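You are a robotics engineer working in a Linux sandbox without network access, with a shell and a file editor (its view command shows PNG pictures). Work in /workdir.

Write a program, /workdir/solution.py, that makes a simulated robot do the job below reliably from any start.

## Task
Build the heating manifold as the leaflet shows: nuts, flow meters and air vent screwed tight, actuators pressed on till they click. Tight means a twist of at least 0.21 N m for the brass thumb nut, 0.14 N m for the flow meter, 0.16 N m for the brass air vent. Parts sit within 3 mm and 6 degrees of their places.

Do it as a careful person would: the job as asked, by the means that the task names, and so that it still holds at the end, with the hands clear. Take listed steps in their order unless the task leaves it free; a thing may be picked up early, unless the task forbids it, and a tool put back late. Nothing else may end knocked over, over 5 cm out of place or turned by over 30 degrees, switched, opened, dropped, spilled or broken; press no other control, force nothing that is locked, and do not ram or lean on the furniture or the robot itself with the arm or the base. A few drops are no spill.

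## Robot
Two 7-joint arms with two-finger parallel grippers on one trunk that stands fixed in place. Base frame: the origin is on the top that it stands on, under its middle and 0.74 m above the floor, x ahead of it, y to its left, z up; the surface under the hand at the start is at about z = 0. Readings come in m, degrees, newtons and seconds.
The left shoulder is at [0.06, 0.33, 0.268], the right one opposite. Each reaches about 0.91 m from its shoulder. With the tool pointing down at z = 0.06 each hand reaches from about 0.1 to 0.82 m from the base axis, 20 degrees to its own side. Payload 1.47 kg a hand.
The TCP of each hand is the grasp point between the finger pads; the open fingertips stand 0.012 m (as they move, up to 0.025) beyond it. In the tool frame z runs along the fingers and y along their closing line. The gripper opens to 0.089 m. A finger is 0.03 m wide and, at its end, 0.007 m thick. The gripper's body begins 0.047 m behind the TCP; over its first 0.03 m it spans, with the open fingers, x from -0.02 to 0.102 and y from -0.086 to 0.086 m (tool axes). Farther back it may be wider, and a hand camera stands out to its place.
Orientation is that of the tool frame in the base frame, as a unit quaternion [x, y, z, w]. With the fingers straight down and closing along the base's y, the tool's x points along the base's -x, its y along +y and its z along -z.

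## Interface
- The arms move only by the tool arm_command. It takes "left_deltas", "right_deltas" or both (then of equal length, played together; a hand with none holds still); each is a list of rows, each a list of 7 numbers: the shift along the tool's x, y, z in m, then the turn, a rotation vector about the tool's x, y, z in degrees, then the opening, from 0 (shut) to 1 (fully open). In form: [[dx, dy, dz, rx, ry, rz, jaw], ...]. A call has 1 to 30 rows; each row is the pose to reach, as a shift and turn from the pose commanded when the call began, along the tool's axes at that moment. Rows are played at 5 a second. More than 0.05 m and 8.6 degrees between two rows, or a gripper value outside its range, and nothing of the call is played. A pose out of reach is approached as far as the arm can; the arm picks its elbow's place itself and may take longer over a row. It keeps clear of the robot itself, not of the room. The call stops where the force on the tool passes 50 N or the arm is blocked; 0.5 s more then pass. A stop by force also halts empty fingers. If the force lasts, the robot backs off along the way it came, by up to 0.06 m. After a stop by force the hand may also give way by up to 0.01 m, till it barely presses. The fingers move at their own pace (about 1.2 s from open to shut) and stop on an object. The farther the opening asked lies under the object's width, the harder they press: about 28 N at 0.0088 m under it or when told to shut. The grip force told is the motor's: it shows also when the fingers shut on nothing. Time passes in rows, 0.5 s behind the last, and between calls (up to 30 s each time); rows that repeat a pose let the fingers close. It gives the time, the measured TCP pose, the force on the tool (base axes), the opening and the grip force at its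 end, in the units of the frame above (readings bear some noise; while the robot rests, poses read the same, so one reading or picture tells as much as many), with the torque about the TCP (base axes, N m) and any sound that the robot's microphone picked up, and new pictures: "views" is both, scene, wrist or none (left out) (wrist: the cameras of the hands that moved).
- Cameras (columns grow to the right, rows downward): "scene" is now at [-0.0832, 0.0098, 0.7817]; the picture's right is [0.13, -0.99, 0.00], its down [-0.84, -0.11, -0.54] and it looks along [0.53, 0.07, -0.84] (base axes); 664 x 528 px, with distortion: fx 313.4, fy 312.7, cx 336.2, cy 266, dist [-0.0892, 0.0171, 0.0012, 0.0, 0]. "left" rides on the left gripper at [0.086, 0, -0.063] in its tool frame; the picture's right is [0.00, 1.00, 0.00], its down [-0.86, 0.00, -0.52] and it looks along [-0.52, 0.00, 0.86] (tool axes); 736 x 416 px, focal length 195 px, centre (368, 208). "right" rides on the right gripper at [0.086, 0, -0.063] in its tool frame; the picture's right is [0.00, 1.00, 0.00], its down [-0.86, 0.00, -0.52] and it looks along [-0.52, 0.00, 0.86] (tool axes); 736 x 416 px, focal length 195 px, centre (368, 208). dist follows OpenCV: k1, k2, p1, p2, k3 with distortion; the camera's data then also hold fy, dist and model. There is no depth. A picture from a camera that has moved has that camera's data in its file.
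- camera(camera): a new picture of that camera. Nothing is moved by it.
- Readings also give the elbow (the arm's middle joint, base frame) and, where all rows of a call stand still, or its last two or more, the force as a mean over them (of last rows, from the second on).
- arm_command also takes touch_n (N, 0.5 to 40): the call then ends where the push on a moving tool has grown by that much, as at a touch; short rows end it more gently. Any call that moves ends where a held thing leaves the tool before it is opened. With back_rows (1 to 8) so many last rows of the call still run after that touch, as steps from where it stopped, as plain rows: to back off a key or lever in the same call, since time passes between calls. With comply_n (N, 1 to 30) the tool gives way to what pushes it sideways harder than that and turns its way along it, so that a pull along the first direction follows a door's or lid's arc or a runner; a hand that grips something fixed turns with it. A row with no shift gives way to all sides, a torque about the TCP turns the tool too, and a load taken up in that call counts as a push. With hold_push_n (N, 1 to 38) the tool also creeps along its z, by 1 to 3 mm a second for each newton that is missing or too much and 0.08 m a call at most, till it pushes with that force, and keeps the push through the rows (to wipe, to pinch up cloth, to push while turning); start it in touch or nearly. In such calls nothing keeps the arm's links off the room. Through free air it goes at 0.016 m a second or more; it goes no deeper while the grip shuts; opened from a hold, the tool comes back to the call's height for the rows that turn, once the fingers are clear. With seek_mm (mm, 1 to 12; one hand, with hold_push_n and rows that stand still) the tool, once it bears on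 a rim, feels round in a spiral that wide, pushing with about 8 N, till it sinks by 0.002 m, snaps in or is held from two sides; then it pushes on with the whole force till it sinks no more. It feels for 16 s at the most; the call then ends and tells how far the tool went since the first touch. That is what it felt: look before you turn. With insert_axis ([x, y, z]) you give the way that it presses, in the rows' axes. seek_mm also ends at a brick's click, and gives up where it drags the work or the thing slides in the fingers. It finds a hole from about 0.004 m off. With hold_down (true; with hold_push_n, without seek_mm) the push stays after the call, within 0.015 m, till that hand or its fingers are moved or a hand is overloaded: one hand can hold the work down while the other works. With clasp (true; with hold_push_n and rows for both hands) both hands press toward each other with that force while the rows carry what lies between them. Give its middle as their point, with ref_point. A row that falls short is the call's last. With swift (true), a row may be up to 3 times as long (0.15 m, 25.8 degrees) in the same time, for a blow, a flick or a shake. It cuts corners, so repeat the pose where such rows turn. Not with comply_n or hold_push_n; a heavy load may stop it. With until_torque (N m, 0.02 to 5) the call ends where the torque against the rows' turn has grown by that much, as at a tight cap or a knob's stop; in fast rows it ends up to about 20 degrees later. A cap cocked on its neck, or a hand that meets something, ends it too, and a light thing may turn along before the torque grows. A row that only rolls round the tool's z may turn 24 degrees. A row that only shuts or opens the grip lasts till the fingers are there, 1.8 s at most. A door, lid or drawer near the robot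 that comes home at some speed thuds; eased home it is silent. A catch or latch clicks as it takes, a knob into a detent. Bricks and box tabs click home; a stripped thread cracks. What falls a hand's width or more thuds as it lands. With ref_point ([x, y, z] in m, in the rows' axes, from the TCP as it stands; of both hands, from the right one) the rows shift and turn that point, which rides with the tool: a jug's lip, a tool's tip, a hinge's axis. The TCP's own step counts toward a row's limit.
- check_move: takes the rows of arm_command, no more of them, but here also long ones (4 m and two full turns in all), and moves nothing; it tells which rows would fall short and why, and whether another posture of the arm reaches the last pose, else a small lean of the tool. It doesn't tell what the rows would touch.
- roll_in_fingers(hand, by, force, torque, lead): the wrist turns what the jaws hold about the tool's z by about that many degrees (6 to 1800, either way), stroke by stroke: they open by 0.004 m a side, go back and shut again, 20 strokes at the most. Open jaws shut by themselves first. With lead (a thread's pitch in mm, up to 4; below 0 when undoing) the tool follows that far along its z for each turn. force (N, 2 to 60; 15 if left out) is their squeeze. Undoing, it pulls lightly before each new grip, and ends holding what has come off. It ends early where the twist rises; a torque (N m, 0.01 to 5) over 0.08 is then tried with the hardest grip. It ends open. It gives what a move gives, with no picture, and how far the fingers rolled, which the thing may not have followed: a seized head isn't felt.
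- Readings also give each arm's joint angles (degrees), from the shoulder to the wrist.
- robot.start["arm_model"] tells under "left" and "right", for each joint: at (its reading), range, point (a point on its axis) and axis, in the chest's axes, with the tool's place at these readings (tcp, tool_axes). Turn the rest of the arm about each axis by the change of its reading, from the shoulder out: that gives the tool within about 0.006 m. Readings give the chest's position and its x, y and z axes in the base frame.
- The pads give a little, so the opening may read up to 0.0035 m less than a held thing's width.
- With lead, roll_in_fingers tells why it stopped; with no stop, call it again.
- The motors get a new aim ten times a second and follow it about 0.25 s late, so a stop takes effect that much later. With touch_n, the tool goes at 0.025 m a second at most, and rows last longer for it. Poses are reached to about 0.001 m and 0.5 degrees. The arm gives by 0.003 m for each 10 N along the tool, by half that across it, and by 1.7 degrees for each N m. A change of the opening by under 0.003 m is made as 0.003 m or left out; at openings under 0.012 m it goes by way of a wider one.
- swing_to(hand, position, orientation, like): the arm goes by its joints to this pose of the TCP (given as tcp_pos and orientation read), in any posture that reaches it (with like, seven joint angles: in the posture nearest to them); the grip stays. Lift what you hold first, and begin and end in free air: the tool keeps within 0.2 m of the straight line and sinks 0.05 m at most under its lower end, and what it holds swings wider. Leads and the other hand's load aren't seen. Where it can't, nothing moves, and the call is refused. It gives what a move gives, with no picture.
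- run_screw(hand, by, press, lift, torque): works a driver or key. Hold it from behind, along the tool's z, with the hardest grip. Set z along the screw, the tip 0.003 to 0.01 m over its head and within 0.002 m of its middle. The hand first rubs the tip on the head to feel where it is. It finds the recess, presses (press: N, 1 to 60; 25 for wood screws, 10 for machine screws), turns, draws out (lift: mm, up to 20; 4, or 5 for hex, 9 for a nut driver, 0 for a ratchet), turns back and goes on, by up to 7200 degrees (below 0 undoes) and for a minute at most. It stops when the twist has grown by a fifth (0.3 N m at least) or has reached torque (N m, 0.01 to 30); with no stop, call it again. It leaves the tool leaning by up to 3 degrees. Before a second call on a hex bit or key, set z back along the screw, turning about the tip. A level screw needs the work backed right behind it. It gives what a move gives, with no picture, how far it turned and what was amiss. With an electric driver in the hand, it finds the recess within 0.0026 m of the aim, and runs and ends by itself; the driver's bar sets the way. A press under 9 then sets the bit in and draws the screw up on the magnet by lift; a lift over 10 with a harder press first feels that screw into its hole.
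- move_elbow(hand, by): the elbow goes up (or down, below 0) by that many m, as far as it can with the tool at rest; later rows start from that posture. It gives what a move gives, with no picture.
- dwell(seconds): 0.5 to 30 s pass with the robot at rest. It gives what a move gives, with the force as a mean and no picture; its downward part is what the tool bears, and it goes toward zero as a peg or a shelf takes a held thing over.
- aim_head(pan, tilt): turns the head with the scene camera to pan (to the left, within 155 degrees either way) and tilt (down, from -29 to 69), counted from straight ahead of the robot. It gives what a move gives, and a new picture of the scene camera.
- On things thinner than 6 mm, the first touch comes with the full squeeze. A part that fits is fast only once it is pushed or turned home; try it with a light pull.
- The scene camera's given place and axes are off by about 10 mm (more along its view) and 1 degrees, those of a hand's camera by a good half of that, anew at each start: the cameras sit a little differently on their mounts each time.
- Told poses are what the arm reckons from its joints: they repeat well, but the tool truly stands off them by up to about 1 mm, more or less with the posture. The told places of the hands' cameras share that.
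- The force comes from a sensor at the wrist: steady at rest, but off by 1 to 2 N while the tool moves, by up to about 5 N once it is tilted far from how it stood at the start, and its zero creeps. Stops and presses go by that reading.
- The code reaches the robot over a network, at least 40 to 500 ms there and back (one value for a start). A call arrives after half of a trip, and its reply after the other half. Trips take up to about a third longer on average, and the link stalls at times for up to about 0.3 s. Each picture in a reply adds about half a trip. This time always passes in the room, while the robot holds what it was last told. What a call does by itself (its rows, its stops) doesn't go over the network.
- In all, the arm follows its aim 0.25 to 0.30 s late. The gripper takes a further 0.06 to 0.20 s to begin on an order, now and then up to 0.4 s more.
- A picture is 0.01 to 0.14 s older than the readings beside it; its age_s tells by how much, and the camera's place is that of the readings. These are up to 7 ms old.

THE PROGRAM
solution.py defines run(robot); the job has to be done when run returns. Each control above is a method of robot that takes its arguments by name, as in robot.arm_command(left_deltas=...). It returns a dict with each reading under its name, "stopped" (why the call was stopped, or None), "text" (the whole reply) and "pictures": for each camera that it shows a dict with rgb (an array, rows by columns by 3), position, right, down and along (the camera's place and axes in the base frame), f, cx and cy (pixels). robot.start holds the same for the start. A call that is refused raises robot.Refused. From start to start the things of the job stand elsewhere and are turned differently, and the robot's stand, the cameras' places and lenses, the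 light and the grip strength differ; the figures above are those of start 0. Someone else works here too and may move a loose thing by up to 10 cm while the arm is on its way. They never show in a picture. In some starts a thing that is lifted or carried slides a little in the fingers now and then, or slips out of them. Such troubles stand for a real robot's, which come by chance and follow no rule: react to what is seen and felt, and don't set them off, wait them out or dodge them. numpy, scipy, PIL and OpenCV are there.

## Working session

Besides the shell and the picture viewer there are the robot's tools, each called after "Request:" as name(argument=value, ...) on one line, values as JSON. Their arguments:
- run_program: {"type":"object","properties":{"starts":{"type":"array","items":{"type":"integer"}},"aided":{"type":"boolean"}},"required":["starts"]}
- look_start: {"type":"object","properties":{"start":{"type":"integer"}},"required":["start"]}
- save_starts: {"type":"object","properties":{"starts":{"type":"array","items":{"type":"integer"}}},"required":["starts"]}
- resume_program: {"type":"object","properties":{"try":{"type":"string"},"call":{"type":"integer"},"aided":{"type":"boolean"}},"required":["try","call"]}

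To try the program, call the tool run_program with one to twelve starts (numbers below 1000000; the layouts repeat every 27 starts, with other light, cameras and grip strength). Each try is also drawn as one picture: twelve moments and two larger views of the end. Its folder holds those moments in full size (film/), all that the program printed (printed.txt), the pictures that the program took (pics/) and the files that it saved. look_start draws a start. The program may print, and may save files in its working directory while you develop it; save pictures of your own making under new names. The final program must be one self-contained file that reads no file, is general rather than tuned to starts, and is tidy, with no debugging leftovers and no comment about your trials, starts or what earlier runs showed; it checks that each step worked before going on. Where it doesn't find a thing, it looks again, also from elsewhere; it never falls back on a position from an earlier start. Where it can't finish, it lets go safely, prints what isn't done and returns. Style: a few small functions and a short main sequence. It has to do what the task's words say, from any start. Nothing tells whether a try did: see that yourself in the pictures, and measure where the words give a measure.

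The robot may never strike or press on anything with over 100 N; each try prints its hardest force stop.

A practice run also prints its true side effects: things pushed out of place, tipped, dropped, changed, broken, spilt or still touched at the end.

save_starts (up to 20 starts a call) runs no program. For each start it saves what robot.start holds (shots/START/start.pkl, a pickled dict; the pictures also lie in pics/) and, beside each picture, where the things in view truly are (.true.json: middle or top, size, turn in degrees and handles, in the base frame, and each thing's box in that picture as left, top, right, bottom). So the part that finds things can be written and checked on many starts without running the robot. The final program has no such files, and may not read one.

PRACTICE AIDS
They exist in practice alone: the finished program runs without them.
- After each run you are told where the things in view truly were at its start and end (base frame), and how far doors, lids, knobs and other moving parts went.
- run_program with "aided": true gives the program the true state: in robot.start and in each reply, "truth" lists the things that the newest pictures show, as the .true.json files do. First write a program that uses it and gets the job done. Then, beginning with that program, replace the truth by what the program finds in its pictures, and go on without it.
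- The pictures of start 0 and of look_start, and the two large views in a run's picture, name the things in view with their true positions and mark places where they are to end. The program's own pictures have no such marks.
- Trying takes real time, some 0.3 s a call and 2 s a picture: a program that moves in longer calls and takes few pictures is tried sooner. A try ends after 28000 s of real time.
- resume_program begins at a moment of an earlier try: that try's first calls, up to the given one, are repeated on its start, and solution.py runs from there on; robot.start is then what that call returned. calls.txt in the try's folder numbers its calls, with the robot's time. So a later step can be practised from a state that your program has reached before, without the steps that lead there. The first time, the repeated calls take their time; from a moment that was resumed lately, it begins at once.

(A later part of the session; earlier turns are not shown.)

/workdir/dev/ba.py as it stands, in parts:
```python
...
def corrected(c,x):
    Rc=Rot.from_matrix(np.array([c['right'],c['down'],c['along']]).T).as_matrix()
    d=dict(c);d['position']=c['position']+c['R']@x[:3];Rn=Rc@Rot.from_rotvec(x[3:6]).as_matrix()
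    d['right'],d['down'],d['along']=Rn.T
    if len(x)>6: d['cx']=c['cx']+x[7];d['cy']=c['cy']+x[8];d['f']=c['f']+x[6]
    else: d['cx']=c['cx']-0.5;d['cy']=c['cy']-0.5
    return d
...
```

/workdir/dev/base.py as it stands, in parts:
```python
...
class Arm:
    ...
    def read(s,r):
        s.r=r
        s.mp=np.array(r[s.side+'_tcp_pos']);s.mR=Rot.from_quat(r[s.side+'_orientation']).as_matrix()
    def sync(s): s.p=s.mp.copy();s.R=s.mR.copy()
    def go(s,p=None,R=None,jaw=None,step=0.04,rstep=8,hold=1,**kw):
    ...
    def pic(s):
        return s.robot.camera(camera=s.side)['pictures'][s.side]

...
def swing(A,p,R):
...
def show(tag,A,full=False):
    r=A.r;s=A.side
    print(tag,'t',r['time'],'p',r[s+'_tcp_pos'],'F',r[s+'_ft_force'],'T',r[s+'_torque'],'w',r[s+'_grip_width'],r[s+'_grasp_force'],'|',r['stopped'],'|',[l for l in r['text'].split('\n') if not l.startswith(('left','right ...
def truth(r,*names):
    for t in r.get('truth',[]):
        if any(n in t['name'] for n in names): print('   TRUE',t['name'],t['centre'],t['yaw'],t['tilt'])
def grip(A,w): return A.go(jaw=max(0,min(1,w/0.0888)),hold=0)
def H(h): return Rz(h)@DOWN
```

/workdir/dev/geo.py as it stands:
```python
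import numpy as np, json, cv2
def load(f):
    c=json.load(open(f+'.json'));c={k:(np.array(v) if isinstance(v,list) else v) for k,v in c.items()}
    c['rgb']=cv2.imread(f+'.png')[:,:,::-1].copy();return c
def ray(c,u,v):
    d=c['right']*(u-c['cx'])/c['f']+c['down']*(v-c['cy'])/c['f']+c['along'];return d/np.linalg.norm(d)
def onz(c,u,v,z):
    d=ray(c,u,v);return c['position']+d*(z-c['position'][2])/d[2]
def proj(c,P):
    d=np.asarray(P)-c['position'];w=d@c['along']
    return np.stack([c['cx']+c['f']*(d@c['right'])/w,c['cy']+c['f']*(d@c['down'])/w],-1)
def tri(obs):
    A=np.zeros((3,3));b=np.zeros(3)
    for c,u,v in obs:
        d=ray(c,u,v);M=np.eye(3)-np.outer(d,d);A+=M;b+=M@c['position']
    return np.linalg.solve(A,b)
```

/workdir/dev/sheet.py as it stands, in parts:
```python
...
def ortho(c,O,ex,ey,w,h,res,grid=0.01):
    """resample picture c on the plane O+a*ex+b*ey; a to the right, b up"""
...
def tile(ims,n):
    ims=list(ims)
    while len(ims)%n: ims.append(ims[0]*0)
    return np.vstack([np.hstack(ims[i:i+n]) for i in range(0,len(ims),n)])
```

```bash
cd /workdir; d=$(ls -d runs/* | tail -1); echo $d; head -c 7000 $d/printed.txt; tail -1 $d/calls.txt
```

```text
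runs/007_start0
swung t 2.7 p [0.4002, 0.329, 0.2] F [0.0, -0.2, 0.2] T [0.02, 0.0, 0.0] w 0.0888 0.1 | None | []
d t 4.0 p [0.4003, 0.329, 0.2] F [0.0, 0.2, 0.3] T [-0.04, 0.0, 0.0] w 0.0888 0.1 | None | []
d t 5.4 p [0.4003, 0.329, 0.2] F [0.2, 0.0, 0.4] T [0.0, 0.03, 0.0] w 0.0888 0.0 | None | []
moved t 7.0 p [0.4004, 0.2991, 0.0702] F [-0.1, 0.1, 0.2] T [-0.04, -0.01, 0.01] w 0.0888 0.0 | None | []
d t 8.3 p [0.4003, 0.2992, 0.0705] F [0.0, 0.0, 0.1] T [-0.02, 0.0, 0.0] w 0.0888 0.0 | None | []
d t 9.7 p [0.4003, 0.2992, 0.0705] F [0.2, 0.3, 0.1] T [-0.06, 0.04, 0.0] w 0.0888 0.1 | None | []
grip t 11.9 p [0.4004, 0.2998, 0.0456] F [-0.1, 0.0, 0.2] T [-0.01, -0.03, 0.01] w 0.0888 0.0 | None | []
touch t 14.8 p [0.4008, 0.2993, 0.0212] F [0.2, -0.2, 0.7] T [0.04, 0.0, 0.01] w 0.0888 0.1 | stopped in row 10 (left hand): the force on the tool changed by as much as was asked; the commanded pose now lies on the row's line, as far along as the tool got | ["stopped in row 10 (left hand): the force on the tool changed by as much as was asked; the commanded pose now lies on the row's line, as far along as the tool got"]
grip t 18.2 p [0.3989, 0.3005, 0.0449] F [-0.2, 0.2, 0.0] T [-0.04, -0.04, 0.01] w 0.06 0.1 | None | []
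touch t 20.4 p [0.4, 0.3006, 0.03] F [-0.1, 0.2, 0.8] T [-0.03, -0.03, 0.02] w 0.06 0.1 | stopped in row 7 (left hand): the force on the tool changed by as much as was asked; the commanded pose now lies on the row's line, as far along as the tool got | ["stopped in row 7 (left hand): the force on the tool changed by as much as was asked; the commanded pose now lies on the row's line, as far along as the tool got"]
grip t 23.1 p [0.3994, 0.3003, 0.0453] F [0.0, 0.0, 0.1] T [0.0, -0.01, 0.0] w 0.0448 0.3 | None | []
touch t 25.1 p [0.3995, 0.3006, 0.0324] F [-0.2, 0.0, 0.9] T [-0.01, -0.01, 0.02] w 0.0448 0.2 | stopped in row 6 (left hand): the force on the tool changed by as much as was asked; the commanded pose now lies on the row's line, as far along as the tool got | ["stopped in row 6 (left hand): the force on the tool changed by as much as was asked; the commanded pose now lies on the row's line, as far along as the tool got"]
grip t 27.8 p [0.3999, 0.2995, 0.045] F [0.0, 0.0, 0.1] T [0.0, 0.01, 0.02] w 0.03 0.1 | None | []
touch t 29.8 p [0.4006, 0.2996, 0.0337] F [-0.2, 0.1, 0.7] T [-0.05, -0.01, 0.01] w 0.03 0.1 | stopped in row 6 (left hand): the force on the tool changed by as much as was asked; the commanded pose now lies on the row's line, as far along as the tool got | ["stopped in row 6 (left hand): the force on the tool changed by as much as was asked; the commanded pose now lies on the row's line, as far along as the tool got"]
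grip t 32.5 p [0.3993, 0.3006, 0.0448] F [-0.2, -0.1, -0.1] T [0.0, -0.03, 0.01] w 0.0148 0.0 | None | []
touch t 34.4 p [0.3994, 0.3001, 0.0339] F [-0.3, -0.2, 0.9] T [0.01, -0.03, 0.02] w 0.0148 0.0 | stopped in row 5 (left hand): the force on the tool changed by as much as was asked; the commanded pose now lies on the row's line, as far along as the tool got | ["stopped in row 5 (left hand): the force on the tool changed by as much as was asked; the commanded pose now lies on the row's line, as far along as the tool got"]
grip t 37.1 p [0.3996, 0.3001, 0.0449] F [0.0, 0.2, 0.2] T [-0.03, 0.0, 0.01] w 0.0 22.5 | None | []
touch t 39.2 p [0.3998, 0.3, 0.0332] F [-0.2, -0.1, -0.1] T [0.01, -0.03, 0.02] w 0.0 22.1 | stopped in row 6 (left hand): the force on the tool changed by as much as was asked; the commanded pose now lies on the row's line, as far along as the tool got | ["stopped in row 6 (left hand): the force on the tool changed by as much as was asked; the commanded pose now lies on the row's line, as far along as the tool got"]
tare t 79.8 p [0.4856, 0.4407, 0.2] F [-0.3, 0.2, 0.4] T [-0.03, -0.05, 0.02] w 0.0604 0.0 | None | []
gripped t 83.3 p [0.4844, 0.4409, 0.0598] F [-1.2, 0.2, 2.4] T [-0.1, 0.33, 0.03] w 0.032 27.4 | None | []
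weight t 86.7 p [0.4848, 0.4407, 0.18] F [0.1, -0.1, -5.3] T [0.01, 0.02, 0.01] w 0.032 28.2 | None | []
placed t 97.3 p [0.4536, 0.0503, 0.0738] F [0.0, -0.1, -5.3] T [0.0, 0.0, 0.01] w 0.032 28.2 | stopped in row 12 (left hand): the force on the tool changed by as much as was asked; the commanded pose now lies on the row's line, as far along as the tool got | ["stopped in row 12 (left hand): the force on the tool changed by as much as was asked; the commanded pose now lies on the row's line, as far along as the tool got"]
   TRUE red flow bar [0.454, 0.05, 0.061] -90.0 0
   TRUE blue return bar [0.286, 0.373, 0.047] 90.0 0
tare t 106.2 p [0.2866, 0.373, 0.1998] F [0.0, -0.1, 0.0] T [0.01, 0.02, 0.0] w 0.0596 0.0 | None | []
gripped t 109.7 p [0.2858, 0.3735, 0.06] F [0.7, 0.0, 0.8] T [0.07, -0.02, 0.01] w 0.032 27.6 | None | []
weight t 113.1 p [0.2861, 0.3736, 0.1797] F [-0.1, 0.1, -5.2] T [-0.01, -0.01, 0.0] w 0.032 28.3 | None | []
placed t 126.0 p [0.3625, 0.0499, 0.0743] F [-0.6, 0.3, -5.1] T [-0.02, -0.01, -0.01] w 0.032 27.6 | stopped in row 12 (left hand): the force on the tool changed by as much as was asked; the commanded pose now lies on the row's line, as far along as the tool got | ["stopped in row 12 (left hand): the force on the tool changed by as much as was asked; the commanded pose now lies on the row's line, as far along as the tool got"]
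   TRUE red flow bar [0.454, 0.05, 0.061] -90.0 0
   TRUE blue return bar [0.364, 0.051, 0.061] -90.0 0
79 129.6 s camera
```

```bash
cd /workdir
python3 - <<'E'
s=open('/workdir/dev/base.py').read()
s=s.replace("'|',r['stopped'],'|',[l for l in r['text'].split('\\n') if not l.startswith(('left','right','time','chest','head'))])","'|',[l.split('; the commanded pose')[0][:330] for l in r['text'].split('\\n') if not l.startswith(('left','right','time','chest','head'))])")
s+='''
def exact(A,p,R=None,n=3,verbose=False):
    p=np.array(p,float);R=A.R if R is None else R
    A.go(p,R)
    for i in range(n):
        e=p-A.mp;rv=Rot.from_matrix(R@A.mR.T)
        if verbose: print('   err',np.round(e*1000,1),np.round(rv.as_rotvec(degrees=True),2))
        if np.linalg.norm(e)<0.0003: break
        A.go(A.p+e,rv.as_matrix()@A.R,hold=0)
    A.p=p;A.R=R
'''
open('/workdir/dev/base.py','w').write(s)
E
cat > solution.py <<'E'
import sys; sys.path.insert(0,'/workdir/dev')
from base import *
def run(robot):
    robot.start.update(robot.dwell(seconds=0.5));robot.start['arm_model']=pickle.load(open('/workdir/shots/0/start.pkl','rb'))['arm_model']
    L=Arm(robot,'left');R=Arm(robot,'right');log=[]
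    def shot(A,tag):
        c=A.pic();c['p']=A.mp;c['R']=A.mR;c['side']=A.side;c['tag']=tag;c['w']=A.r[A.side+'_grip_width'];log.append(c)
    swing(L,[0.35,0.4,0.25],H(0))
    grip(R,0.04);c=np.array([0.245,-0.055,0]);swing(R,c+[0,0,0.15],H(-25))
    p0=R.p.copy();o=[]
    for k in list(range(6))+list(range(6,-6,-1)):
        R.go(p0+[0.0003*k,0,0],hold=0);o.append((k*0.3,*np.round((R.mp-p0)*1000,1).tolist()))
    print([tuple(round(x,1) for x in a) for a in o])
    exact(R,c+[0,0,0.037],verbose=True);grip(R,0);show('gripped',R)
    R.go(c+[0,0,0.15]);shot(R,'strap')
    S=np.array([0.4085,0.05-0.088,0]);R.go(S+[0,0,0.15],H(0));exact(R,S+[0,0,0.135],verbose=True);shot(R,'strapabove')
    R.go(S+[0,0,0.095],touch_n=4,step=0.003);show('placed',R)
    grip(R,0.04);R.go(S+[0,0,0.16]);truth(robot.camera(camera='right'),'strap')
    c=np.array([0.209,-0.198,0]);grip(R,0.045);R.go(c+[0,0,0.16]);exact(R,c+[0,0,0.0375]);grip(R,0);show('gripped',R)
    R.go(c+[0,0,0.15]);shot(R,'nut');R.go(S+[0,0,0.15]);exact(R,S+[0,0,0.14],verbose=True)
    R.go(S+[0,0,0.095],touch_n=4,step=0.003);show('placed',R);truth(robot.camera(camera='right'),'nut')
    for i in range(4):
        r=robot.roll_in_fingers(hand='right',by=360,force=15,torque=0.25,lead=1.5);R.read(r);R.sync();show('roll',R);truth(robot.camera(camera='right'),'nut')
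    shot(R,'end')
    pickle.dump(log,open('log.pkl','wb'))
E
```

```text
(no output)
```

Request:
resume_program(try="007_start0", call=79, aided=true)

```text
start 0: the program ran to its end; ended at 321 s after 64 calls; force stops 0; side effects: none; picture: runs/008_start0/film.png
truly, at the start (base frame, m): red flow bar middle [0.485, 0.441, 0.047], turned 11.0 degrees; blue return bar middle [0.286, 0.373, 0.047], turned 90.0 degrees; clamp strap middle [0.199, 0.256, 0.012], turned -159.0 degrees; clamp strap middle [0.245, -0.055, 0.014], turned 65.0 degrees; red lock collar middle [0.194, -0.279, 0.011], turned -122.0 degrees; red lock collar middle [0.417, -0.375, 0.016], turned 8.0 degrees; red lock collar middle [0.534, -0.372, 0.016], turned -156.0 degrees; red thermometer middle [0.358, -0.29, 0.025], turned -60.0 degrees; blue thermometer middle [0.313, -0.394, 0.012], turned 174.0 degrees; brass thumb nut middle [0.195, 0.089, 0.009], turned -163.0 degrees; brass thumb nut middle [0.209, -0.198, 0.016], turned -128.0 degrees; flow meter middle [0.531, -0.31, 0.02], turned -157.0 degrees; flow meter middle [0.365, -0.143, 0.02], turned -143.0 degrees; flow meter middle [0.464, -0.362, 0.02], turned 99.0 degrees; brass air vent middle [0.248, -0.394, 0.02], turned -60.0 degrees; white actuator middle [0.334, -0.208, 0.03], turned 87.0 degrees
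truly, at the end (base frame, m): red flow bar middle [0.454, 0.05, 0.061], turned -90.0 degrees; blue return bar middle [0.364, 0.051, 0.061], turned -90.0 degrees; clamp strap middle [0.199, 0.257, 0.012], turned -159.0 degrees; clamp strap middle [0.408, -0.038, 0.08], turned 90.0 degrees; red lock collar middle [0.194, -0.279, 0.011], turned -122.0 degrees; red lock collar middle [0.417, -0.375, 0.016], turned 8.0 degrees; red lock collar middle [0.534, -0.372, 0.016], turned -156.0 degrees; red thermometer middle [0.358, -0.29, 0.025], turned -60.0 degrees; blue thermometer middle [0.313, -0.394, 0.012], turned 174.0 degrees; brass thumb nut middle [0.195, 0.089, 0.009], turned -163.0 degrees; brass thumb nut middle [0.408, -0.038, 0.096], turned -122.0 degrees; flow meter middle [0.531, -0.31, 0.02], turned -157.0 degrees; flow meter middle [0.366, -0.143, 0.02], turned -143.0 degrees; flow meter middle [0.464, -0.362, 0.02], turned 99.0 degrees; brass air vent middle [0.248, -0.395, 0.02], turned -60.0 degrees; white actuator middle [0.334, -0.208, 0.03], turned 87.0 degrees
0.2, -0.1), (1.5, 1.2, -0.2, -0.1), (1.8, 2.0, 0.1, -0.3), (1.5, 1.9, 0.1, -0.3), (1.2, 0.9, 0.1, -0.1), (0.9, 1.0, 0.0, -0.1), (0.6, 1.0, 0.0, -0.1), (0.3, -0.2, -0.1, -0.2), (0.0, -0.1, -0.1, -0.2), (-0.3, -0.1, -0.1, -0.2), (-0.6, -0.1, -0.1, -0.2), (-0.9, -1.1, -0.3, -0.4), (-1.2, -1.0, -0.3, -0.3), (-1.5, -1.0, -0.3, -0.3)]
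   err [ 0.8 -0.1 -0.2] [0.02 0.11 0.07]
   err [-0.3  0.1  0. ] [0.02 0.11 0.07]
   err [-0.4  0.  -0.1] [ 0.04 -0.36 -0.04]
gripped t 172.4 p [0.2452, -0.0552, 0.0369] F [0.0, 0.1, -0.3] T [-0.01, 0.0, 0.0] w 0.02 28.1 | []
   err [-0.2 -0.2 -0.2] [-0.11  0.   -0.  ]
   err [ 0.9 -0.2  0.1] [-0.11  0.   -0.  ]
   err [-0.6  0.6  0.2] [-0.11  0.   -0.  ]
placed t 185.0 p [0.4084, -0.0372, 0.1053] F [0.0, -0.4, 0.2] T [0.05, 0.06, 0.01] w 0.02 27.9 | ['stopped in row 13 (right hand): the force on the tool changed by as much as was asked']
   TRUE clamp strap [0.199, 0.256, 0.012] -159.0 4
   TRUE clamp strap [0.408, -0.038, 0.08] 90.0 0
gripped t 198.7 p [0.2087, -0.1984, 0.0375] F [0.2, -0.2, -0.3] T [0.01, 0.01, 0.0] w 0.0276 27.9 | []
   err [-0.1  0.2  0.3] [-0.11  0.11  0.11]
   err [ 0.9 -1.  -0.4] [-0.11 -0.46 -0.46]
   err [-0.6  0.   0.9] [0.46 0.23 0.11]
placed t 210.2 p [0.408, -0.038, 0.1213] F [-0.4, 0.2, 0.5] T [0.02, 0.0, 0.01] w 0.0276 27.9 | ['stopped in row 9 (right hand): the force on the tool changed by as much as was asked']
   TRUE brass thumb nut [0.195, 0.089, 0.009] -163.0 16
   TRUE brass thumb nut [0.408, -0.038, 0.1] -128.0 0
roll t 230.2 p [0.4077, -0.0381, 0.1201] F [-0.1, -0.3, -0.2] T [0.04, -0.01, 0.01] w 0.0416 0.1 | ['fingers rolled: 360.0', 'strokes: 3']
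   TRUE brass thumb nut [0.195, 0.089, 0.009] -163.0 16
   TRUE brass thumb nut [0.408, -0.038, 0.099] -129.0 0
roll t 260.9 p [0.4071, -0.0384, 0.1192] F [0.0, -0.4, -0.1] T [0.06, 0.01, 0.01] w 0.0416 0.1 | ['fingers rolled: 360.0', 'strokes: 4']
   TRUE brass thumb nut [0.195, 0.089, 0.009] -163.0 16
   TRUE brass thumb nut [0.408, -0.038, 0.098] -118.0 0
roll t 290.5 p [0.4075, -0.0379, 0.1178] F [0.0, -0.2, -0.1] T [0.03, 0.01, 0.01] w 0.0416 0.2 | ['fingers rolled: 360.0', 'strokes: 4']
   TRUE brass thumb nut [0.195, 0.089, 0.009] -163.0 16
   TRUE brass thumb nut [0.408, -0.038, 0.097] -119.0 0
roll t 320.3 p [0.4069, -0.038, 0.1158] F [0.0, -0.2, -0.1] T [0.04, 0.01, 0.01] w 0.0416 0.1 | ['fingers rolled: 360.0', 'strokes: 4']
   TRUE brass thumb nut [0.195, 0.089, 0.009] -163.0 15
   TRUE brass thumb nut [0.408, -0.038, 0.096] -122.0 0
```

```bash
cd /workdir; d=$(ls -d runs/* | tail -1); echo $d; head -c 2500 $d/printed.txt; tail -1 $d/calls.txt
```

```text
runs/008_start0
[(0.0, 0.0, -0.2, 0.2), (0.3, 0.0, -0.2, 0.2), (0.6, 0.0, -0.2, 0.2), (0.9, 1.3, -0.2, -0.1), (1.2, 1.2, -0.2, -0.1), (1.5, 1.2, -0.2, -0.1), (1.8, 2.0, 0.1, -0.3), (1.5, 1.9, 0.1, -0.3), (1.2, 0.9, 0.1, -0.1), (0.9, 1.0, 0.0, -0.1), (0.6, 1.0, 0.0, -0.1), (0.3, -0.2, -0.1, -0.2), (0.0, -0.1, -0.1, -0.2), (-0.3, -0.1, -0.1, -0.2), (-0.6, -0.1, -0.1, -0.2), (-0.9, -1.1, -0.3, -0.4), (-1.2, -1.0, -0.3, -0.3), (-1.5, -1.0, -0.3, -0.3)]
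   err [ 0.8 -0.1 -0.2] [0.02 0.11 0.07]
   err [-0.3  0.1  0. ] [0.02 0.11 0.07]
   err [-0.4  0.  -0.1] [ 0.04 -0.36 -0.04]
gripped t 172.4 p [0.2452, -0.0552, 0.0369] F [0.0, 0.1, -0.3] T [-0.01, 0.0, 0.0] w 0.02 28.1 | []
   err [-0.2 -0.2 -0.2] [-0.11  0.   -0.  ]
   err [ 0.9 -0.2  0.1] [-0.11  0.   -0.  ]
   err [-0.6  0.6  0.2] [-0.11  0.   -0.  ]
placed t 185.0 p [0.4084, -0.0372, 0.1053] F [0.0, -0.4, 0.2] T [0.05, 0.06, 0.01] w 0.02 27.9 | ['stopped in row 13 (right hand): the force on the tool changed by as much as was asked']
   TRUE clamp strap [0.199, 0.256, 0.012] -159.0 4
   TRUE clamp strap [0.408, -0.038, 0.08] 90.0 0
gripped t 198.7 p [0.2087, -0.1984, 0.0375] F [0.2, -0.2, -0.3] T [0.01, 0.01, 0.0] w 0.0276 27.9 | []
   err [-0.1  0.2  0.3] [-0.11  0.11  0.11]
   err [ 0.9 -1.  -0.4] [-0.11 -0.46 -0.46]
   err [-0.6  0.   0.9] [0.46 0.23 0.11]
placed t 210.2 p [0.408, -0.038, 0.1213] F [-0.4, 0.2, 0.5] T [0.02, 0.0, 0.01] w 0.0276 27.9 | ['stopped in row 9 (right hand): the force on the tool changed by as much as was asked']
   TRUE brass thumb nut [0.195, 0.089, 0.009] -163.0 16
   TRUE brass thumb nut [0.408, -0.038, 0.1] -128.0 0
roll t 230.2 p [0.4077, -0.0381, 0.1201] F [-0.1, -0.3, -0.2] T [0.04, -0.01, 0.01] w 0.0416 0.1 | ['fingers rolled: 360.0', 'strokes: 3']
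   TRUE brass thumb nut [0.195, 0.089, 0.009] -163.0 16
   TRUE brass thumb nut [0.408, -0.038, 0.099] -129.0 0
roll t 260.9 p [0.4071, -0.0384, 0.1192] F [0.0, -0.4, -0.1] T [0.06, 0.01, 0.01] w 0.0416 0.1 | ['fingers rolled: 360.0', 'strokes: 4']
   TRUE brass thumb nut [0.195, 0.089, 0.009] -163.0 16
   TRUE brass thumb nut [0.408, -0.038, 0.098] -118.0 0
roll t 290.5 p [0.4075, -0.0379, 0.1178] F [0.0, -0.2, -0.1] T [0.03, 0.01, 0.01] w 0.0416 0.2 | ['fingers rolled: 360.0', 'strokes: 4']
   TRUE brass thumb nut [0.195, 0.089, 0.009] -163.0 16
   TRUE brass thumb nut [0.408, -0.038, 0.097] -119.0 0
roll t 320.3 p [0.4069, -0.038, 0.1158] F [0.0, -0.2, -0.1] T [0.04, 0.01, 0.01] w 0.0416 0.1 | ['fingers rolled: 360.0', 'strokes: 4']
   TRU143 321.1 s camera
```

```bash
cd /workdir
cat > /tmp/a.py <<'E'
import sys;sys.path.insert(0,'dev')
from sheet import *
from ba import corrected
log=pickle.load(open('runs/007_start0/log.pkl','rb'))
X={'left':np.r_[np.array([7.53,2.32,-6.52])/1000,np.radians([-.12,-.42,.36])],'right':np.r_[np.array([4.61,-.81,-7.96])/1000,np.radians([-.51,.83,.14])]}
log=[corrected(c,X[c['side']]) for c in log]
ims=[ortho(log[0],[0.36,0.08,0.30],[1,0,0],[0,0,1],0.28,0.28,0.0005,0.02)]
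for c in log:
    if c['tag']=='front': ims.append(ortho(c,c['Lp']+[0,0,0.03],c['LR'][:,1],[0,0,1],0.196,0.14,0.00035,0.01))
a=tile(ims[1:],2);b=cv2.resize(ims[0],(a.shape[0],a.shape[0]))
cv2.imwrite('/tmp/o.png',np.hstack([b,a]))
E
python3 /tmp/a.py
```

```text
(no output)
```

View /tmp/o.png

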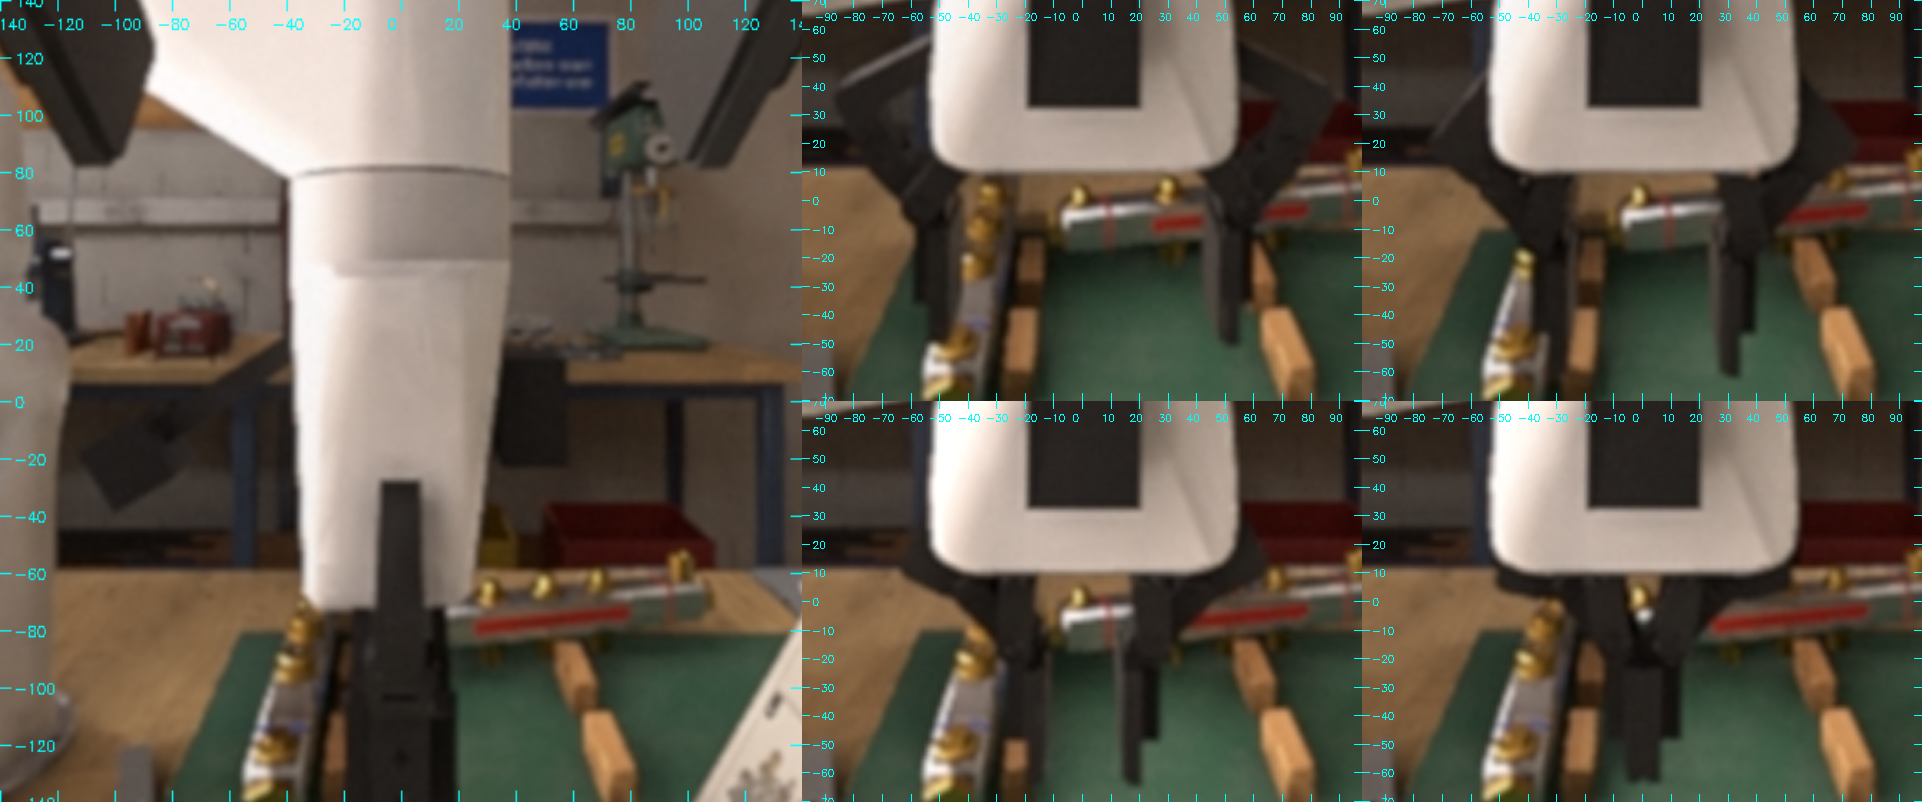

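```bash
cd /workdir
cat > dev/p0_head.py <<'E'
"""Builds the heating manifold of the leaflet with two arms, guided by the hand cameras."""
import cv2
import numpy as np
from scipy.spatial.transform import Rotation

MM = 0.001
X, Y, Z = np.eye(3)
FULL_OPEN = 0.0888


class Trouble(Exception):
    """A step did not work out; whoever catches this looks again and tries anew."""


# ---------------------------------------------------------------- poses

def unit(v):
    return v / (np.linalg.norm(v, axis=-1, keepdims=True) + 1e-12)


def spin(axis, degrees):
    return cv2.Rodrigues(unit(np.asarray(axis, float)) * np.radians(degrees))[0]


def rotvec(R):
    return Rotation.from_matrix(R).as_rotvec()


def angle(a, b):
    return np.degrees(np.arccos(np.clip(unit(a) @ unit(b), -1, 1)))


def turn_onto(a, b):
    """The shortest turn that takes direction a to direction b."""
    axis = np.cross(a, b)
    if np.linalg.norm(axis) < 1e-9:
        axis = np.cross(a, X if abs(unit(a)[0]) < 0.9 else Y)
    return spin(axis, angle(a, b))


class Pose:
    def __init__(self, p=(0, 0, 0), R=np.eye(3)):
        self.p, self.R = np.array(p, float), np.array(R, float)

    def __matmul__(self, other):
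        return Pose(self.p + self.R @ other.p, self.R @ other.R)

    def __call__(self, points):
        return np.asarray(points) @ self.R.T + self.p

    def inv(self):
        return Pose(-self.R.T @ self.p, self.R.T)

    def local(self, points):
        return (np.asarray(points) - self.p) @ self.R

    def shifted(self, by):
        return Pose(self.p + by, self.R)

    def nudged(self, step):
        """Shifted by step[:3] and turned by the rotation vector step[3:], both in its own axes."""
        return self @ Pose(step[:3], cv2.Rodrigues(np.array(step[3:], float))[0])

    def step_to(self, other):
        return np.r_[self.local(other.p), rotvec(self.R.T @ other.R)]

    @property
    def axis(self):
        return self.R[:, 2]


def pointing_down(heading, lean=0.0):
    """Tool axes. At heading 0 the camera is on the robot's side; a lean above 0 lowers the camera."""
    return spin(Z, heading) @ spin(Y, -lean).T @ np.diag([-1.0, 1.0, -1.0])

E
cat > dev/p3_arm.py <<'E'

# ---------------------------------------------------------------- arms

class Kinematics:
    def __init__(self, start, side):
        model, chest = start["arm_model"][side], np.array(start["chest position"])
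        self.zero, self.limits = np.array(model["at"]), np.array(model["range"])
        self.points, self.axes = np.array(model["point"]) + chest, unit(np.array(model["axis"]))
        self.tool = Pose(model["tcp"] + chest, Rotation.from_matrix(np.array(model["tool_axes"]).T).as_matrix())

    def forward(self, joints):
        """The tool's pose, and a point and the axis of each joint."""
        R, t, points, axes = np.eye(3), np.zeros(3), [], []
        for point, axis, by in zip(self.points, self.axes, np.radians(joints - self.zero)):
            points.append(R @ point + t)
            axes.append(R @ axis)
            M = cv2.Rodrigues(axis * by)[0]
            t, R = t + R @ (point - M @ point), R @ M
        return Pose(t, R) @ self.tool, np.array(points), np.array(axes)

    def solve(self, pose, joints):
        """Joint angles near the given ones, elbow up, that reach the pose; None if there are none."""
        for k in range(40):
            tool, points, axes = self.forward(joints)
            error = np.r_[pose.p - tool.p, 0.2 * rotvec(pose.R @ tool.R.T)]
            if k > 8 and np.linalg.norm(error) < 2e-4:
                return joints
            J = np.vstack([np.cross(axes, tool.p - points).T, 0.2 * axes.T])
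            inverse = J.T @ np.linalg.inv(J @ J.T + 1e-4 * np.eye(6))
            upright = -0.5 * np.radians(joints[2]) * np.eye(7)[2] * (k < 8)
            step = inverse @ (error - J @ upright) + upright
            step *= min(1.0, 0.5 / (np.abs(step).max() + 1e-9))
            joints = np.clip(joints + np.degrees(step), self.limits[:, 0] + 8, self.limits[:, 1] - 8)
        return None

    def postures(self, pose):
        """The plain, elbow-up postures that reach the pose."""
        wrist = pose.p - 0.25 * pose.axis - self.points[0]
        swivel = np.degrees(np.arctan2(wrist[1], wrist[0])) * np.sign(self.axes[0, 2])
        found = []
        for roll in (-110.0, 0.0, 110.0):
            joints = self.solve(pose, np.array([swivel, 0, 0, 110, 0, 75, roll]))
            if joints is not None and all(np.abs(joints - other).max() > 20 for other in found):
                found.append(joints)
        return [q for q in found if abs(q[2]) < 45 and abs(q[4]) < 125 and q[5] > 5]


class Arm:
    def __init__(self, robot, side):
        self.robot, self.side = robot, side
        self.kinematics = Kinematics(robot.start, side)
        self.mount = Pose()
        self.opening = FULL_OPEN
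        self.read(robot.start)
        self.aim = self.pose

    def read(self, reply):
        value = lambda name: np.array(reply[f"{self.side}_{name}"], float)
        self.pose = Pose(value("tcp_pos"), Rotation.from_quat(value("orientation")).as_matrix())
        self.joints, self.force, self.torque = value("joint angles"), value("ft_force"), value("torque")
        self.width, self.squeeze = float(value("grip_width")), float(value("grasp_force"))
        self.reply = reply
        return reply

    def play(self, poses, **options):
        """Plays the poses as rows; returns why it stopped early, or None."""
        while poses:
            batch, poses = poses[:30], poses[30:]
            steps = [self.aim.step_to(pose) for pose in batch]
            rows = [[*s[:3].tolist(), *np.degrees(s[3:]).tolist(), self.opening / FULL_OPEN] for s in steps]
            reply = self.read(self.robot.arm_command(**{f"{self.side}_deltas": rows}, **options))
            self.aim = batch[-1]
            off = self.aim.step_to(self.pose)
            if reply["stopped"] or np.linalg.norm(off[:3]) > 4 * MM:
                self.aim = self.pose
                return reply["stopped"] or ("fell short" if "hold_push_n" not in options else None)
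            if not options:
                self.aim = self.aim.nudged(0.3 * off)
        return None

    def line(self, goal, step=0.04, start=None):
        start = start or self.aim
        turn = rotvec(start.R.T @ goal.R)
        count = int(max(np.linalg.norm(goal.p - start.p) / step, np.degrees(np.linalg.norm(turn)) / 8)) + 1
        return [Pose(start.p + (goal.p - start.p) * k / count, start.R @ cv2.Rodrigues(turn * k / count)[0])
                for k in range(1, count + 1)]

    def move(self, goal, step=0.04, **options):
        return self.play(self.line(goal, step), **options)

    def grip(self, opening):
        self.opening = float(np.clip(opening, 0, FULL_OPEN))
        self.play([self.aim])

    def posture_for(self, pose):
        found = self.kinematics.postures(pose)
        return min(found, key=lambda q: np.abs(q - self.joints).max()) if found else None

    def swing(self, goal, joints):
        try:
            self.read(self.robot.swing_to(hand=self.side, position=goal.p.tolist(), like=joints.tolist(),
                                          orientation=Rotation.from_matrix(goal.R).as_quat().tolist()))
        except self.robot.Refused as refusal:
            raise Trouble(f"the {self.side} arm cannot swing there: {refusal}")
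        self.aim = self.pose if self.reply["stopped"] else goal

    def travel(self, goal, height=0.0):
        """Rises to the height, crosses over while the wrist turns the way its joints allow, and comes down."""
        first, last = (pose.shifted(Z * max(0, height - pose.p[2])) for pose in (self.aim, goal))
        joints = self.posture_for(last)
        if joints is None:
            raise Trouble(f"out of the {self.side} arm's reach")
        if abs(self.joints[2] - joints[2]) > 35:
            self.move(first)
            self.swing(last, joints)
            path = []
        else:
            begin = self.kinematics.solve(first, self.joints)
            begin = self.joints if begin is None else begin
            count = int(max(np.abs(joints - begin).max() / 30, 1))
            turns = [self.kinematics.forward(begin + (joints - begin) * k / count)[0].R for k in range(1, count)]
            stops = [Pose(first.p + (last.p - first.p) * (k + 1) / count, R) for k, R in enumerate(turns)]
            path = self.line(first) if first.p[2] > self.aim.p[2] + MM else []
            for stop in stops + [last]:
                path += self.line(stop, start=path[-1] if path else None)
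        if last.p[2] > goal.p[2] + MM:
            path += self.line(goal, start=last)
        why = self.play(path + [goal])
        if why:
            raise Trouble(f"the {self.side} arm was held up: {why}")
E
cat > dev/rec.py <<'E'
import pickle,time,numpy as np
class Rec:
    """development proxy: logs every call"""
    def __init__(s,robot):
        s._r=robot;s.start=robot.start;s.Refused=robot.Refused;s.n=0;s.f=open('calls.pkl','wb');s._dump(('start',{},robot.start));s.t0=time.time()
    def _dump(s,x):
        pickle.dump(x,s.f);s.f.flush()
    def __getattr__(s,name):
        fn=getattr(s._r,name)
        def call(**kw):
            try: r=fn(**kw)
            except s.Refused as e:
                s._dump((name,kw,{'refused':str(e)}));raise
            s.n+=1;s.last=r;s._dump((name,kw,r));return r
        return call
def calls(path):
    f=open(path+'/calls.pkl','rb');out=[]
    while True:
        try: out.append(pickle.load(f))
        except EOFError: return out
E
cat > solution.py <<'E'
import sys; sys.path.insert(0,'/workdir/dev')
exec(open('/workdir/dev/p0_head.py').read()+open('/workdir/dev/p3_arm.py').read())
from rec import *
def run(robot):
    robot=Rec(robot)
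    L,R=Arm(robot,'left'),Arm(robot,'right')
    def eye(x,y,z,h,lean):
        Q=pointing_down(h,lean);return Pose(np.array([x,y,z])-Q@[0.086,0,-0.063],Q)
    for A,s in ((L,1),(R,-1)):
        y0=0.03
        for x,y,z,h,lean in ((0.27,y0,0.26,0,0),(0.36,y0+s*0.10,0.25,-90,12),(0.46,y0,0.26,-180,18),(0.38,y0-s*0.07,0.25,-270,18),
            (0.2,y0+s*0.1,0.26,-180,15),(0.26,s*0.3,0.26,-180,15),(0.3,s*0.48,0.26,-90,15),(0.46,s*0.42,0.26,-90,15),(0.44,s*0.24,0.26,-90,15)):
            try: A.travel(eye(x,y,z,h*s,lean))
            except Trouble as e: print(A.side,x,y,h,e);continue
            robot.camera(camera=A.side)
        A.travel(eye(0.36,s*0.45,0.32,-90*s,0))
    print('real',time.time()-robot.t0,robot.last['time'])
E
```

```text
(no output)
```

Request:
run_program(starts=[3,5,6,15], aided=true)

```text
start 3: the program ran to its end; ended at 67 s after 40 calls; force stops 0; side effects: none; picture: runs/009_start3/film.png
truly, at the start (base frame, m): red flow bar middle [0.421, 0.463, 0.047], turned -40.0 degrees; blue return bar middle [0.259, 0.222, 0.03], turned 167.0 degrees; clamp strap middle [0.218, 0.133, 0.017], turned 0.0 degrees; clamp strap middle [0.159, 0.089, 0.014], turned 168.0 degrees; red lock collar middle [0.169, -0.339, 0.016], turned 171.0 degrees; red lock collar middle [0.481, -0.264, 0.016], turned 36.0 degrees; red lock collar middle [0.528, -0.206, 0.016], turned 38.0 degrees; red thermometer middle [0.346, -0.176, 0.025], turned -86.0 degrees; blue thermometer middle [0.502, -0.334, 0.025], turned -39.0 degrees; brass thumb nut middle [0.231, 0.351, 0.016], turned 91.0 degrees; brass thumb nut middle [0.227, -0.302, 0.016], turned 98.0 degrees; flow meter middle [0.226, -0.012, 0.02], turned -140.0 degrees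; flow meter middle [0.29, -0.187, 0.02], turned 115.0 degrees; flow meter middle [0.341, -0.296, 0.02], turned 128.0 degrees; brass air vent middle [0.035, -0.094, 0.016], turned 173.0 degrees; white actuator middle [0.413, -0.138, 0.03], turned 123.0 degrees
truly, at the end (base frame, m): red flow bar middle [0.421, 0.463, 0.047], turned -40.0 degrees; blue return bar middle [0.259, 0.222, 0.03], turned 167.0 degrees; clamp strap middle [0.218, 0.133, 0.017], turned 0.0 degrees; clamp strap middle [0.159, 0.089, 0.014], turned 168.0 degrees; red lock collar middle [0.169, -0.339, 0.016], turned 171.0 degrees; red lock collar middle [0.481, -0.264, 0.016], turned 36.0 degrees; red lock collar middle [0.528, -0.206, 0.016], turned 38.0 degrees; red thermometer middle [0.346, -0.176, 0.025], turned -86.0 degrees; blue thermometer middle [0.502, -0.334, 0.025], turned -39.0 degrees; brass thumb nut middle [0.231, 0.351, 0.016], turned 91.0 degrees; brass thumb nut middle [0.227, -0.302, 0.016], turned 98.0 degrees; flow meter middle [0.226, -0.012, 0.02], turned -140.0 degrees; flow meter middle [0.29, -0.187, 0.02], turned 115.0 degrees; flow meter middle [0.341, -0.296, 0.02], turned 128.0 degrees; brass air vent middle [0.035, -0.094, 0.016], turned 173.0 degrees; white actuator middle [0.413, -0.138, 0.03], turned 123.0 degrees
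left 0.26 0.3 -180 out of the left arm's reach
right 0.26 -0.3 -180 out of the right arm's reach
real 77.64370512962341 67.1

start 5: the program ran to its end; ended at 79 s after 41 calls; force stops 0; side effects: none; picture: runs/009_start5/film.png
truly, at the start (base frame, m): red flow bar middle [0.385, 0.506, 0.022], turned -162.0 degrees; blue return bar middle [0.408, 0.295, 0.051], turned 0.0 degrees; clamp strap middle [0.247, 0.194, 0.014], turned -54.0 degrees; clamp strap middle [0.273, -0.096, 0.017], turned 169.0 degrees; red lock collar middle [0.42, -0.377, 0.016], turned 92.0 degrees; red lock collar middle [0.201, -0.287, 0.013], turned -157.0 degrees; red lock collar middle [0.398, -0.298, 0.016], turned 151.0 degrees; red thermometer middle [0.503, -0.268, 0.025], turned 163.0 degrees; blue thermometer middle [0.351, -0.394, 0.012], turned 42.0 degrees; brass thumb nut middle [0.201, 0.101, 0.012], turned -100.0 degrees; brass thumb nut middle [0.211, -0.105, 0.016], turned 111.0 degrees; flow meter middle [0.349, -0.281, 0.02], turned -118.0 degrees; flow meter middle [0.218, -0.364, 0.019], turned -94.0 degrees; flow meter middle [0.283, -0.389, 0.016], turned -104.0 degrees; brass air vent middle [0.48, -0.199, 0.025], turned -59.0 degrees; white actuator middle [0.368, -0.168, 0.03], turned 40.0 degrees
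truly, at the end (base frame, m): red flow bar middle [0.385, 0.506, 0.022], turned -162.0 degrees; blue return bar middle [0.408, 0.295, 0.051], turned 0.0 degrees; clamp strap middle [0.247, 0.194, 0.014], turned -54.0 degrees; clamp strap middle [0.273, -0.096, 0.017], turned 169.0 degrees; red lock collar middle [0.42, -0.377, 0.016], turned 92.0 degrees; red lock collar middle [0.201, -0.287, 0.013], turned -157.0 degrees; red lock collar middle [0.398, -0.298, 0.016], turned 151.0 degrees; red thermometer middle [0.503, -0.268, 0.025], turned 163.0 degrees; blue thermometer middle [0.351, -0.394, 0.012], turned 42.0 degrees; brass thumb nut middle [0.201, 0.101, 0.012], turned -100.0 degrees; brass thumb nut middle [0.211, -0.105, 0.016], turned 111.0 degrees; flow meter middle [0.349, -0.281, 0.02], turned -118.0 degrees; flow meter middle [0.218, -0.364, 0.019], turned -94.0 degrees; flow meter middle [0.283, -0.389, 0.016], turned -104.0 degrees; brass air vent middle [0.48, -0.199, 0.025], turned -59.0 degrees; white actuator middle [0.368, -0.168, 0.03], turned 40.0 degrees
left 0.26 0.3 -180 out of the left arm's reach
right 0.26 -0.3 -180 out of the right arm's reach
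real 84.39008569717407 79.0

start 6: the program ran to its end; ended at 72 s after 42 calls; force stops 0; side effects: none; picture: runs/009_start6/film.png
truly, at the start (base frame, m): red flow bar middle [0.408, 0.285, 0.051], turned 0.0 degrees; blue return bar middle [0.24, 0.221, 0.047], turned -175.0 degrees; clamp strap middle [0.221, -0.04, 0.012], turned 91.0 degrees; clamp strap middle [0.268, -0.135, 0.017], turned 0.0 degrees; red lock collar middle [0.3, -0.263, 0.016], turned 104.0 degrees; red lock collar middle [0.444, -0.241, 0.016], turned -63.0 degrees; red thermometer middle [0.453, -0.375, 0.027], turned -24.0 degrees; blue thermometer middle [0.336, -0.457, 0.025], turned -177.0 degrees; brass thumb nut middle [0.427, 0.149, 0.016], turned 172.0 degrees; brass thumb nut middle [0.252, -0.285, 0.016], turned 77.0 degrees; flow meter middle [0.245, -0.379, 0.02], turned 96.0 degrees; flow meter middle [0.128, -0.122, 0.011], turned 147.0 degrees; flow meter middle [0.308, -0.35, 0.02], turned -98.0 degrees; brass air vent middle [0.407, -0.309, 0.025], turned -173.0 degrees; white actuator middle [0.55, -0.425, 0.03], turned 138.0 degrees; white actuator middle [0.547, -0.364, 0.03], turned -123.0 degrees
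truly, at the end (base frame, m): red flow bar middle [0.408, 0.285, 0.051], turned 0.0 degrees; blue return bar middle [0.24, 0.221, 0.047], turned -175.0 degrees; clamp strap middle [0.221, -0.04, 0.012], turned 91.0 degrees; clamp strap middle [0.268, -0.135, 0.017], turned 0.0 degrees; red lock collar middle [0.3, -0.263, 0.016], turned 104.0 degrees; red lock collar middle [0.444, -0.241, 0.016], turned -63.0 degrees; red lock collar middle [0.22, -0.479, 0.016], turned -150.0 degrees; red thermometer middle [0.453, -0.375, 0.027], turned -24.0 degrees; blue thermometer middle [0.336, -0.457, 0.025], turned -177.0 degrees; brass thumb nut middle [0.427, 0.149, 0.016], turned 172.0 degrees; brass thumb nut middle [0.252, -0.285, 0.016], turned 77.0 degrees; flow meter middle [0.245, -0.379, 0.02], turned 96.0 degrees; flow meter middle [0.128, -0.122, 0.011], turned 147.0 degrees; flow meter middle [0.308, -0.35, 0.02], turned -98.0 degrees; brass air vent middle [0.407, -0.309, 0.025], turned -173.0 degrees; white actuator middle [0.55, -0.425, 0.03], turned 138.0 degrees
left 0.26 0.3 -180 out of the left arm's reach
right 0.26 -0.3 -180 out of the right arm's reach
real 83.10125303268433 71.7

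start 15: the program ran to its end; ended at 76 s after 42 calls; force stops 0; side effects: none; picture: runs/009_start15/film.png
truly, at the start (base frame, m): red flow bar middle [0.342, 0.398, 0.05], turned -21.0 degrees; blue return bar middle [0.408, 0.295, 0.051], turned 0.0 degrees; clamp strap middle [0.241, 0.149, 0.017], turned -165.0 degrees; clamp strap middle [0.257, -0.133, 0.017], turned -14.0 degrees; red lock collar middle [0.374, -0.141, 0.016], turned -34.0 degrees; red lock collar middle [0.328, -0.253, 0.016], turned -90.0 degrees; red lock collar middle [0.457, -0.275, 0.016], turned 73.0 degrees; red thermometer middle [0.573, -0.334, 0.025], turned 57.0 degrees; blue thermometer middle [0.464, -0.439, 0.016], turned 161.0 degrees; brass thumb nut middle [0.217, 0.293, 0.016], turned 53.0 degrees; brass thumb nut middle [0.332, -0.308, 0.016], turned 4.0 degrees; flow meter middle [0.403, -0.301, 0.02], turned 4.0 degrees; flow meter middle [0.158, -0.258, 0.011], turned -44.0 degrees; flow meter middle [0.259, -0.257, 0.02], turned -164.0 degrees; brass air vent middle [0.19, -0.143, 0.02], turned -177.0 degrees; white actuator middle [0.372, -0.394, 0.026], turned -114.0 degrees
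truly, at the end (base frame, m): red flow bar middle [0.342, 0.398, 0.05], turned -21.0 degrees; blue return bar middle [0.408, 0.295, 0.051], turned 0.0 degrees; clamp strap middle [0.241, 0.149, 0.017], turned -165.0 degrees; clamp strap middle [0.257, -0.133, 0.017], turned -14.0 degrees; red lock collar middle [0.374, -0.141, 0.016], turned -34.0 degrees; red lock collar middle [0.328, -0.253, 0.016], turned -90.0 degrees; red lock collar middle [0.457, -0.275, 0.016], turned 73.0 degrees; red thermometer middle [0.573, -0.334, 0.025], turned 57.0 degrees; blue thermometer middle [0.464, -0.439, 0.016], turned 161.0 degrees; brass thumb nut middle [0.217, 0.293, 0.016], turned 53.0 degrees; brass thumb nut middle [0.332, -0.308, 0.016], turned 4.0 degrees; flow meter middle [0.403, -0.301, 0.02], turned 4.0 degrees; flow meter middle [0.158, -0.258, 0.011], turned -44.0 degrees; flow meter middle [0.259, -0.257, 0.02], turned -164.0 degrees; brass air vent middle [0.19, -0.143, 0.02], turned -177.0 degrees; white actuator middle [0.372, -0.394, 0.026], turned -114.0 degrees
left 0.26 0.3 -180 out of the left arm's reach
right 0.26 -0.3 -180 out of the right arm's reach
real 87.151682138443 76.3
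```

```bash
cd /workdir; ls runs; du -sh runs; df -h . | tail -1
```

```text
002_start1
004_start0
005_start0
006_start0
007_start0
008_start0
009_start15
009_start3
009_start5
009_start6
298M	runs
/dev/vda        252G  1.8G   80G   3% /
```

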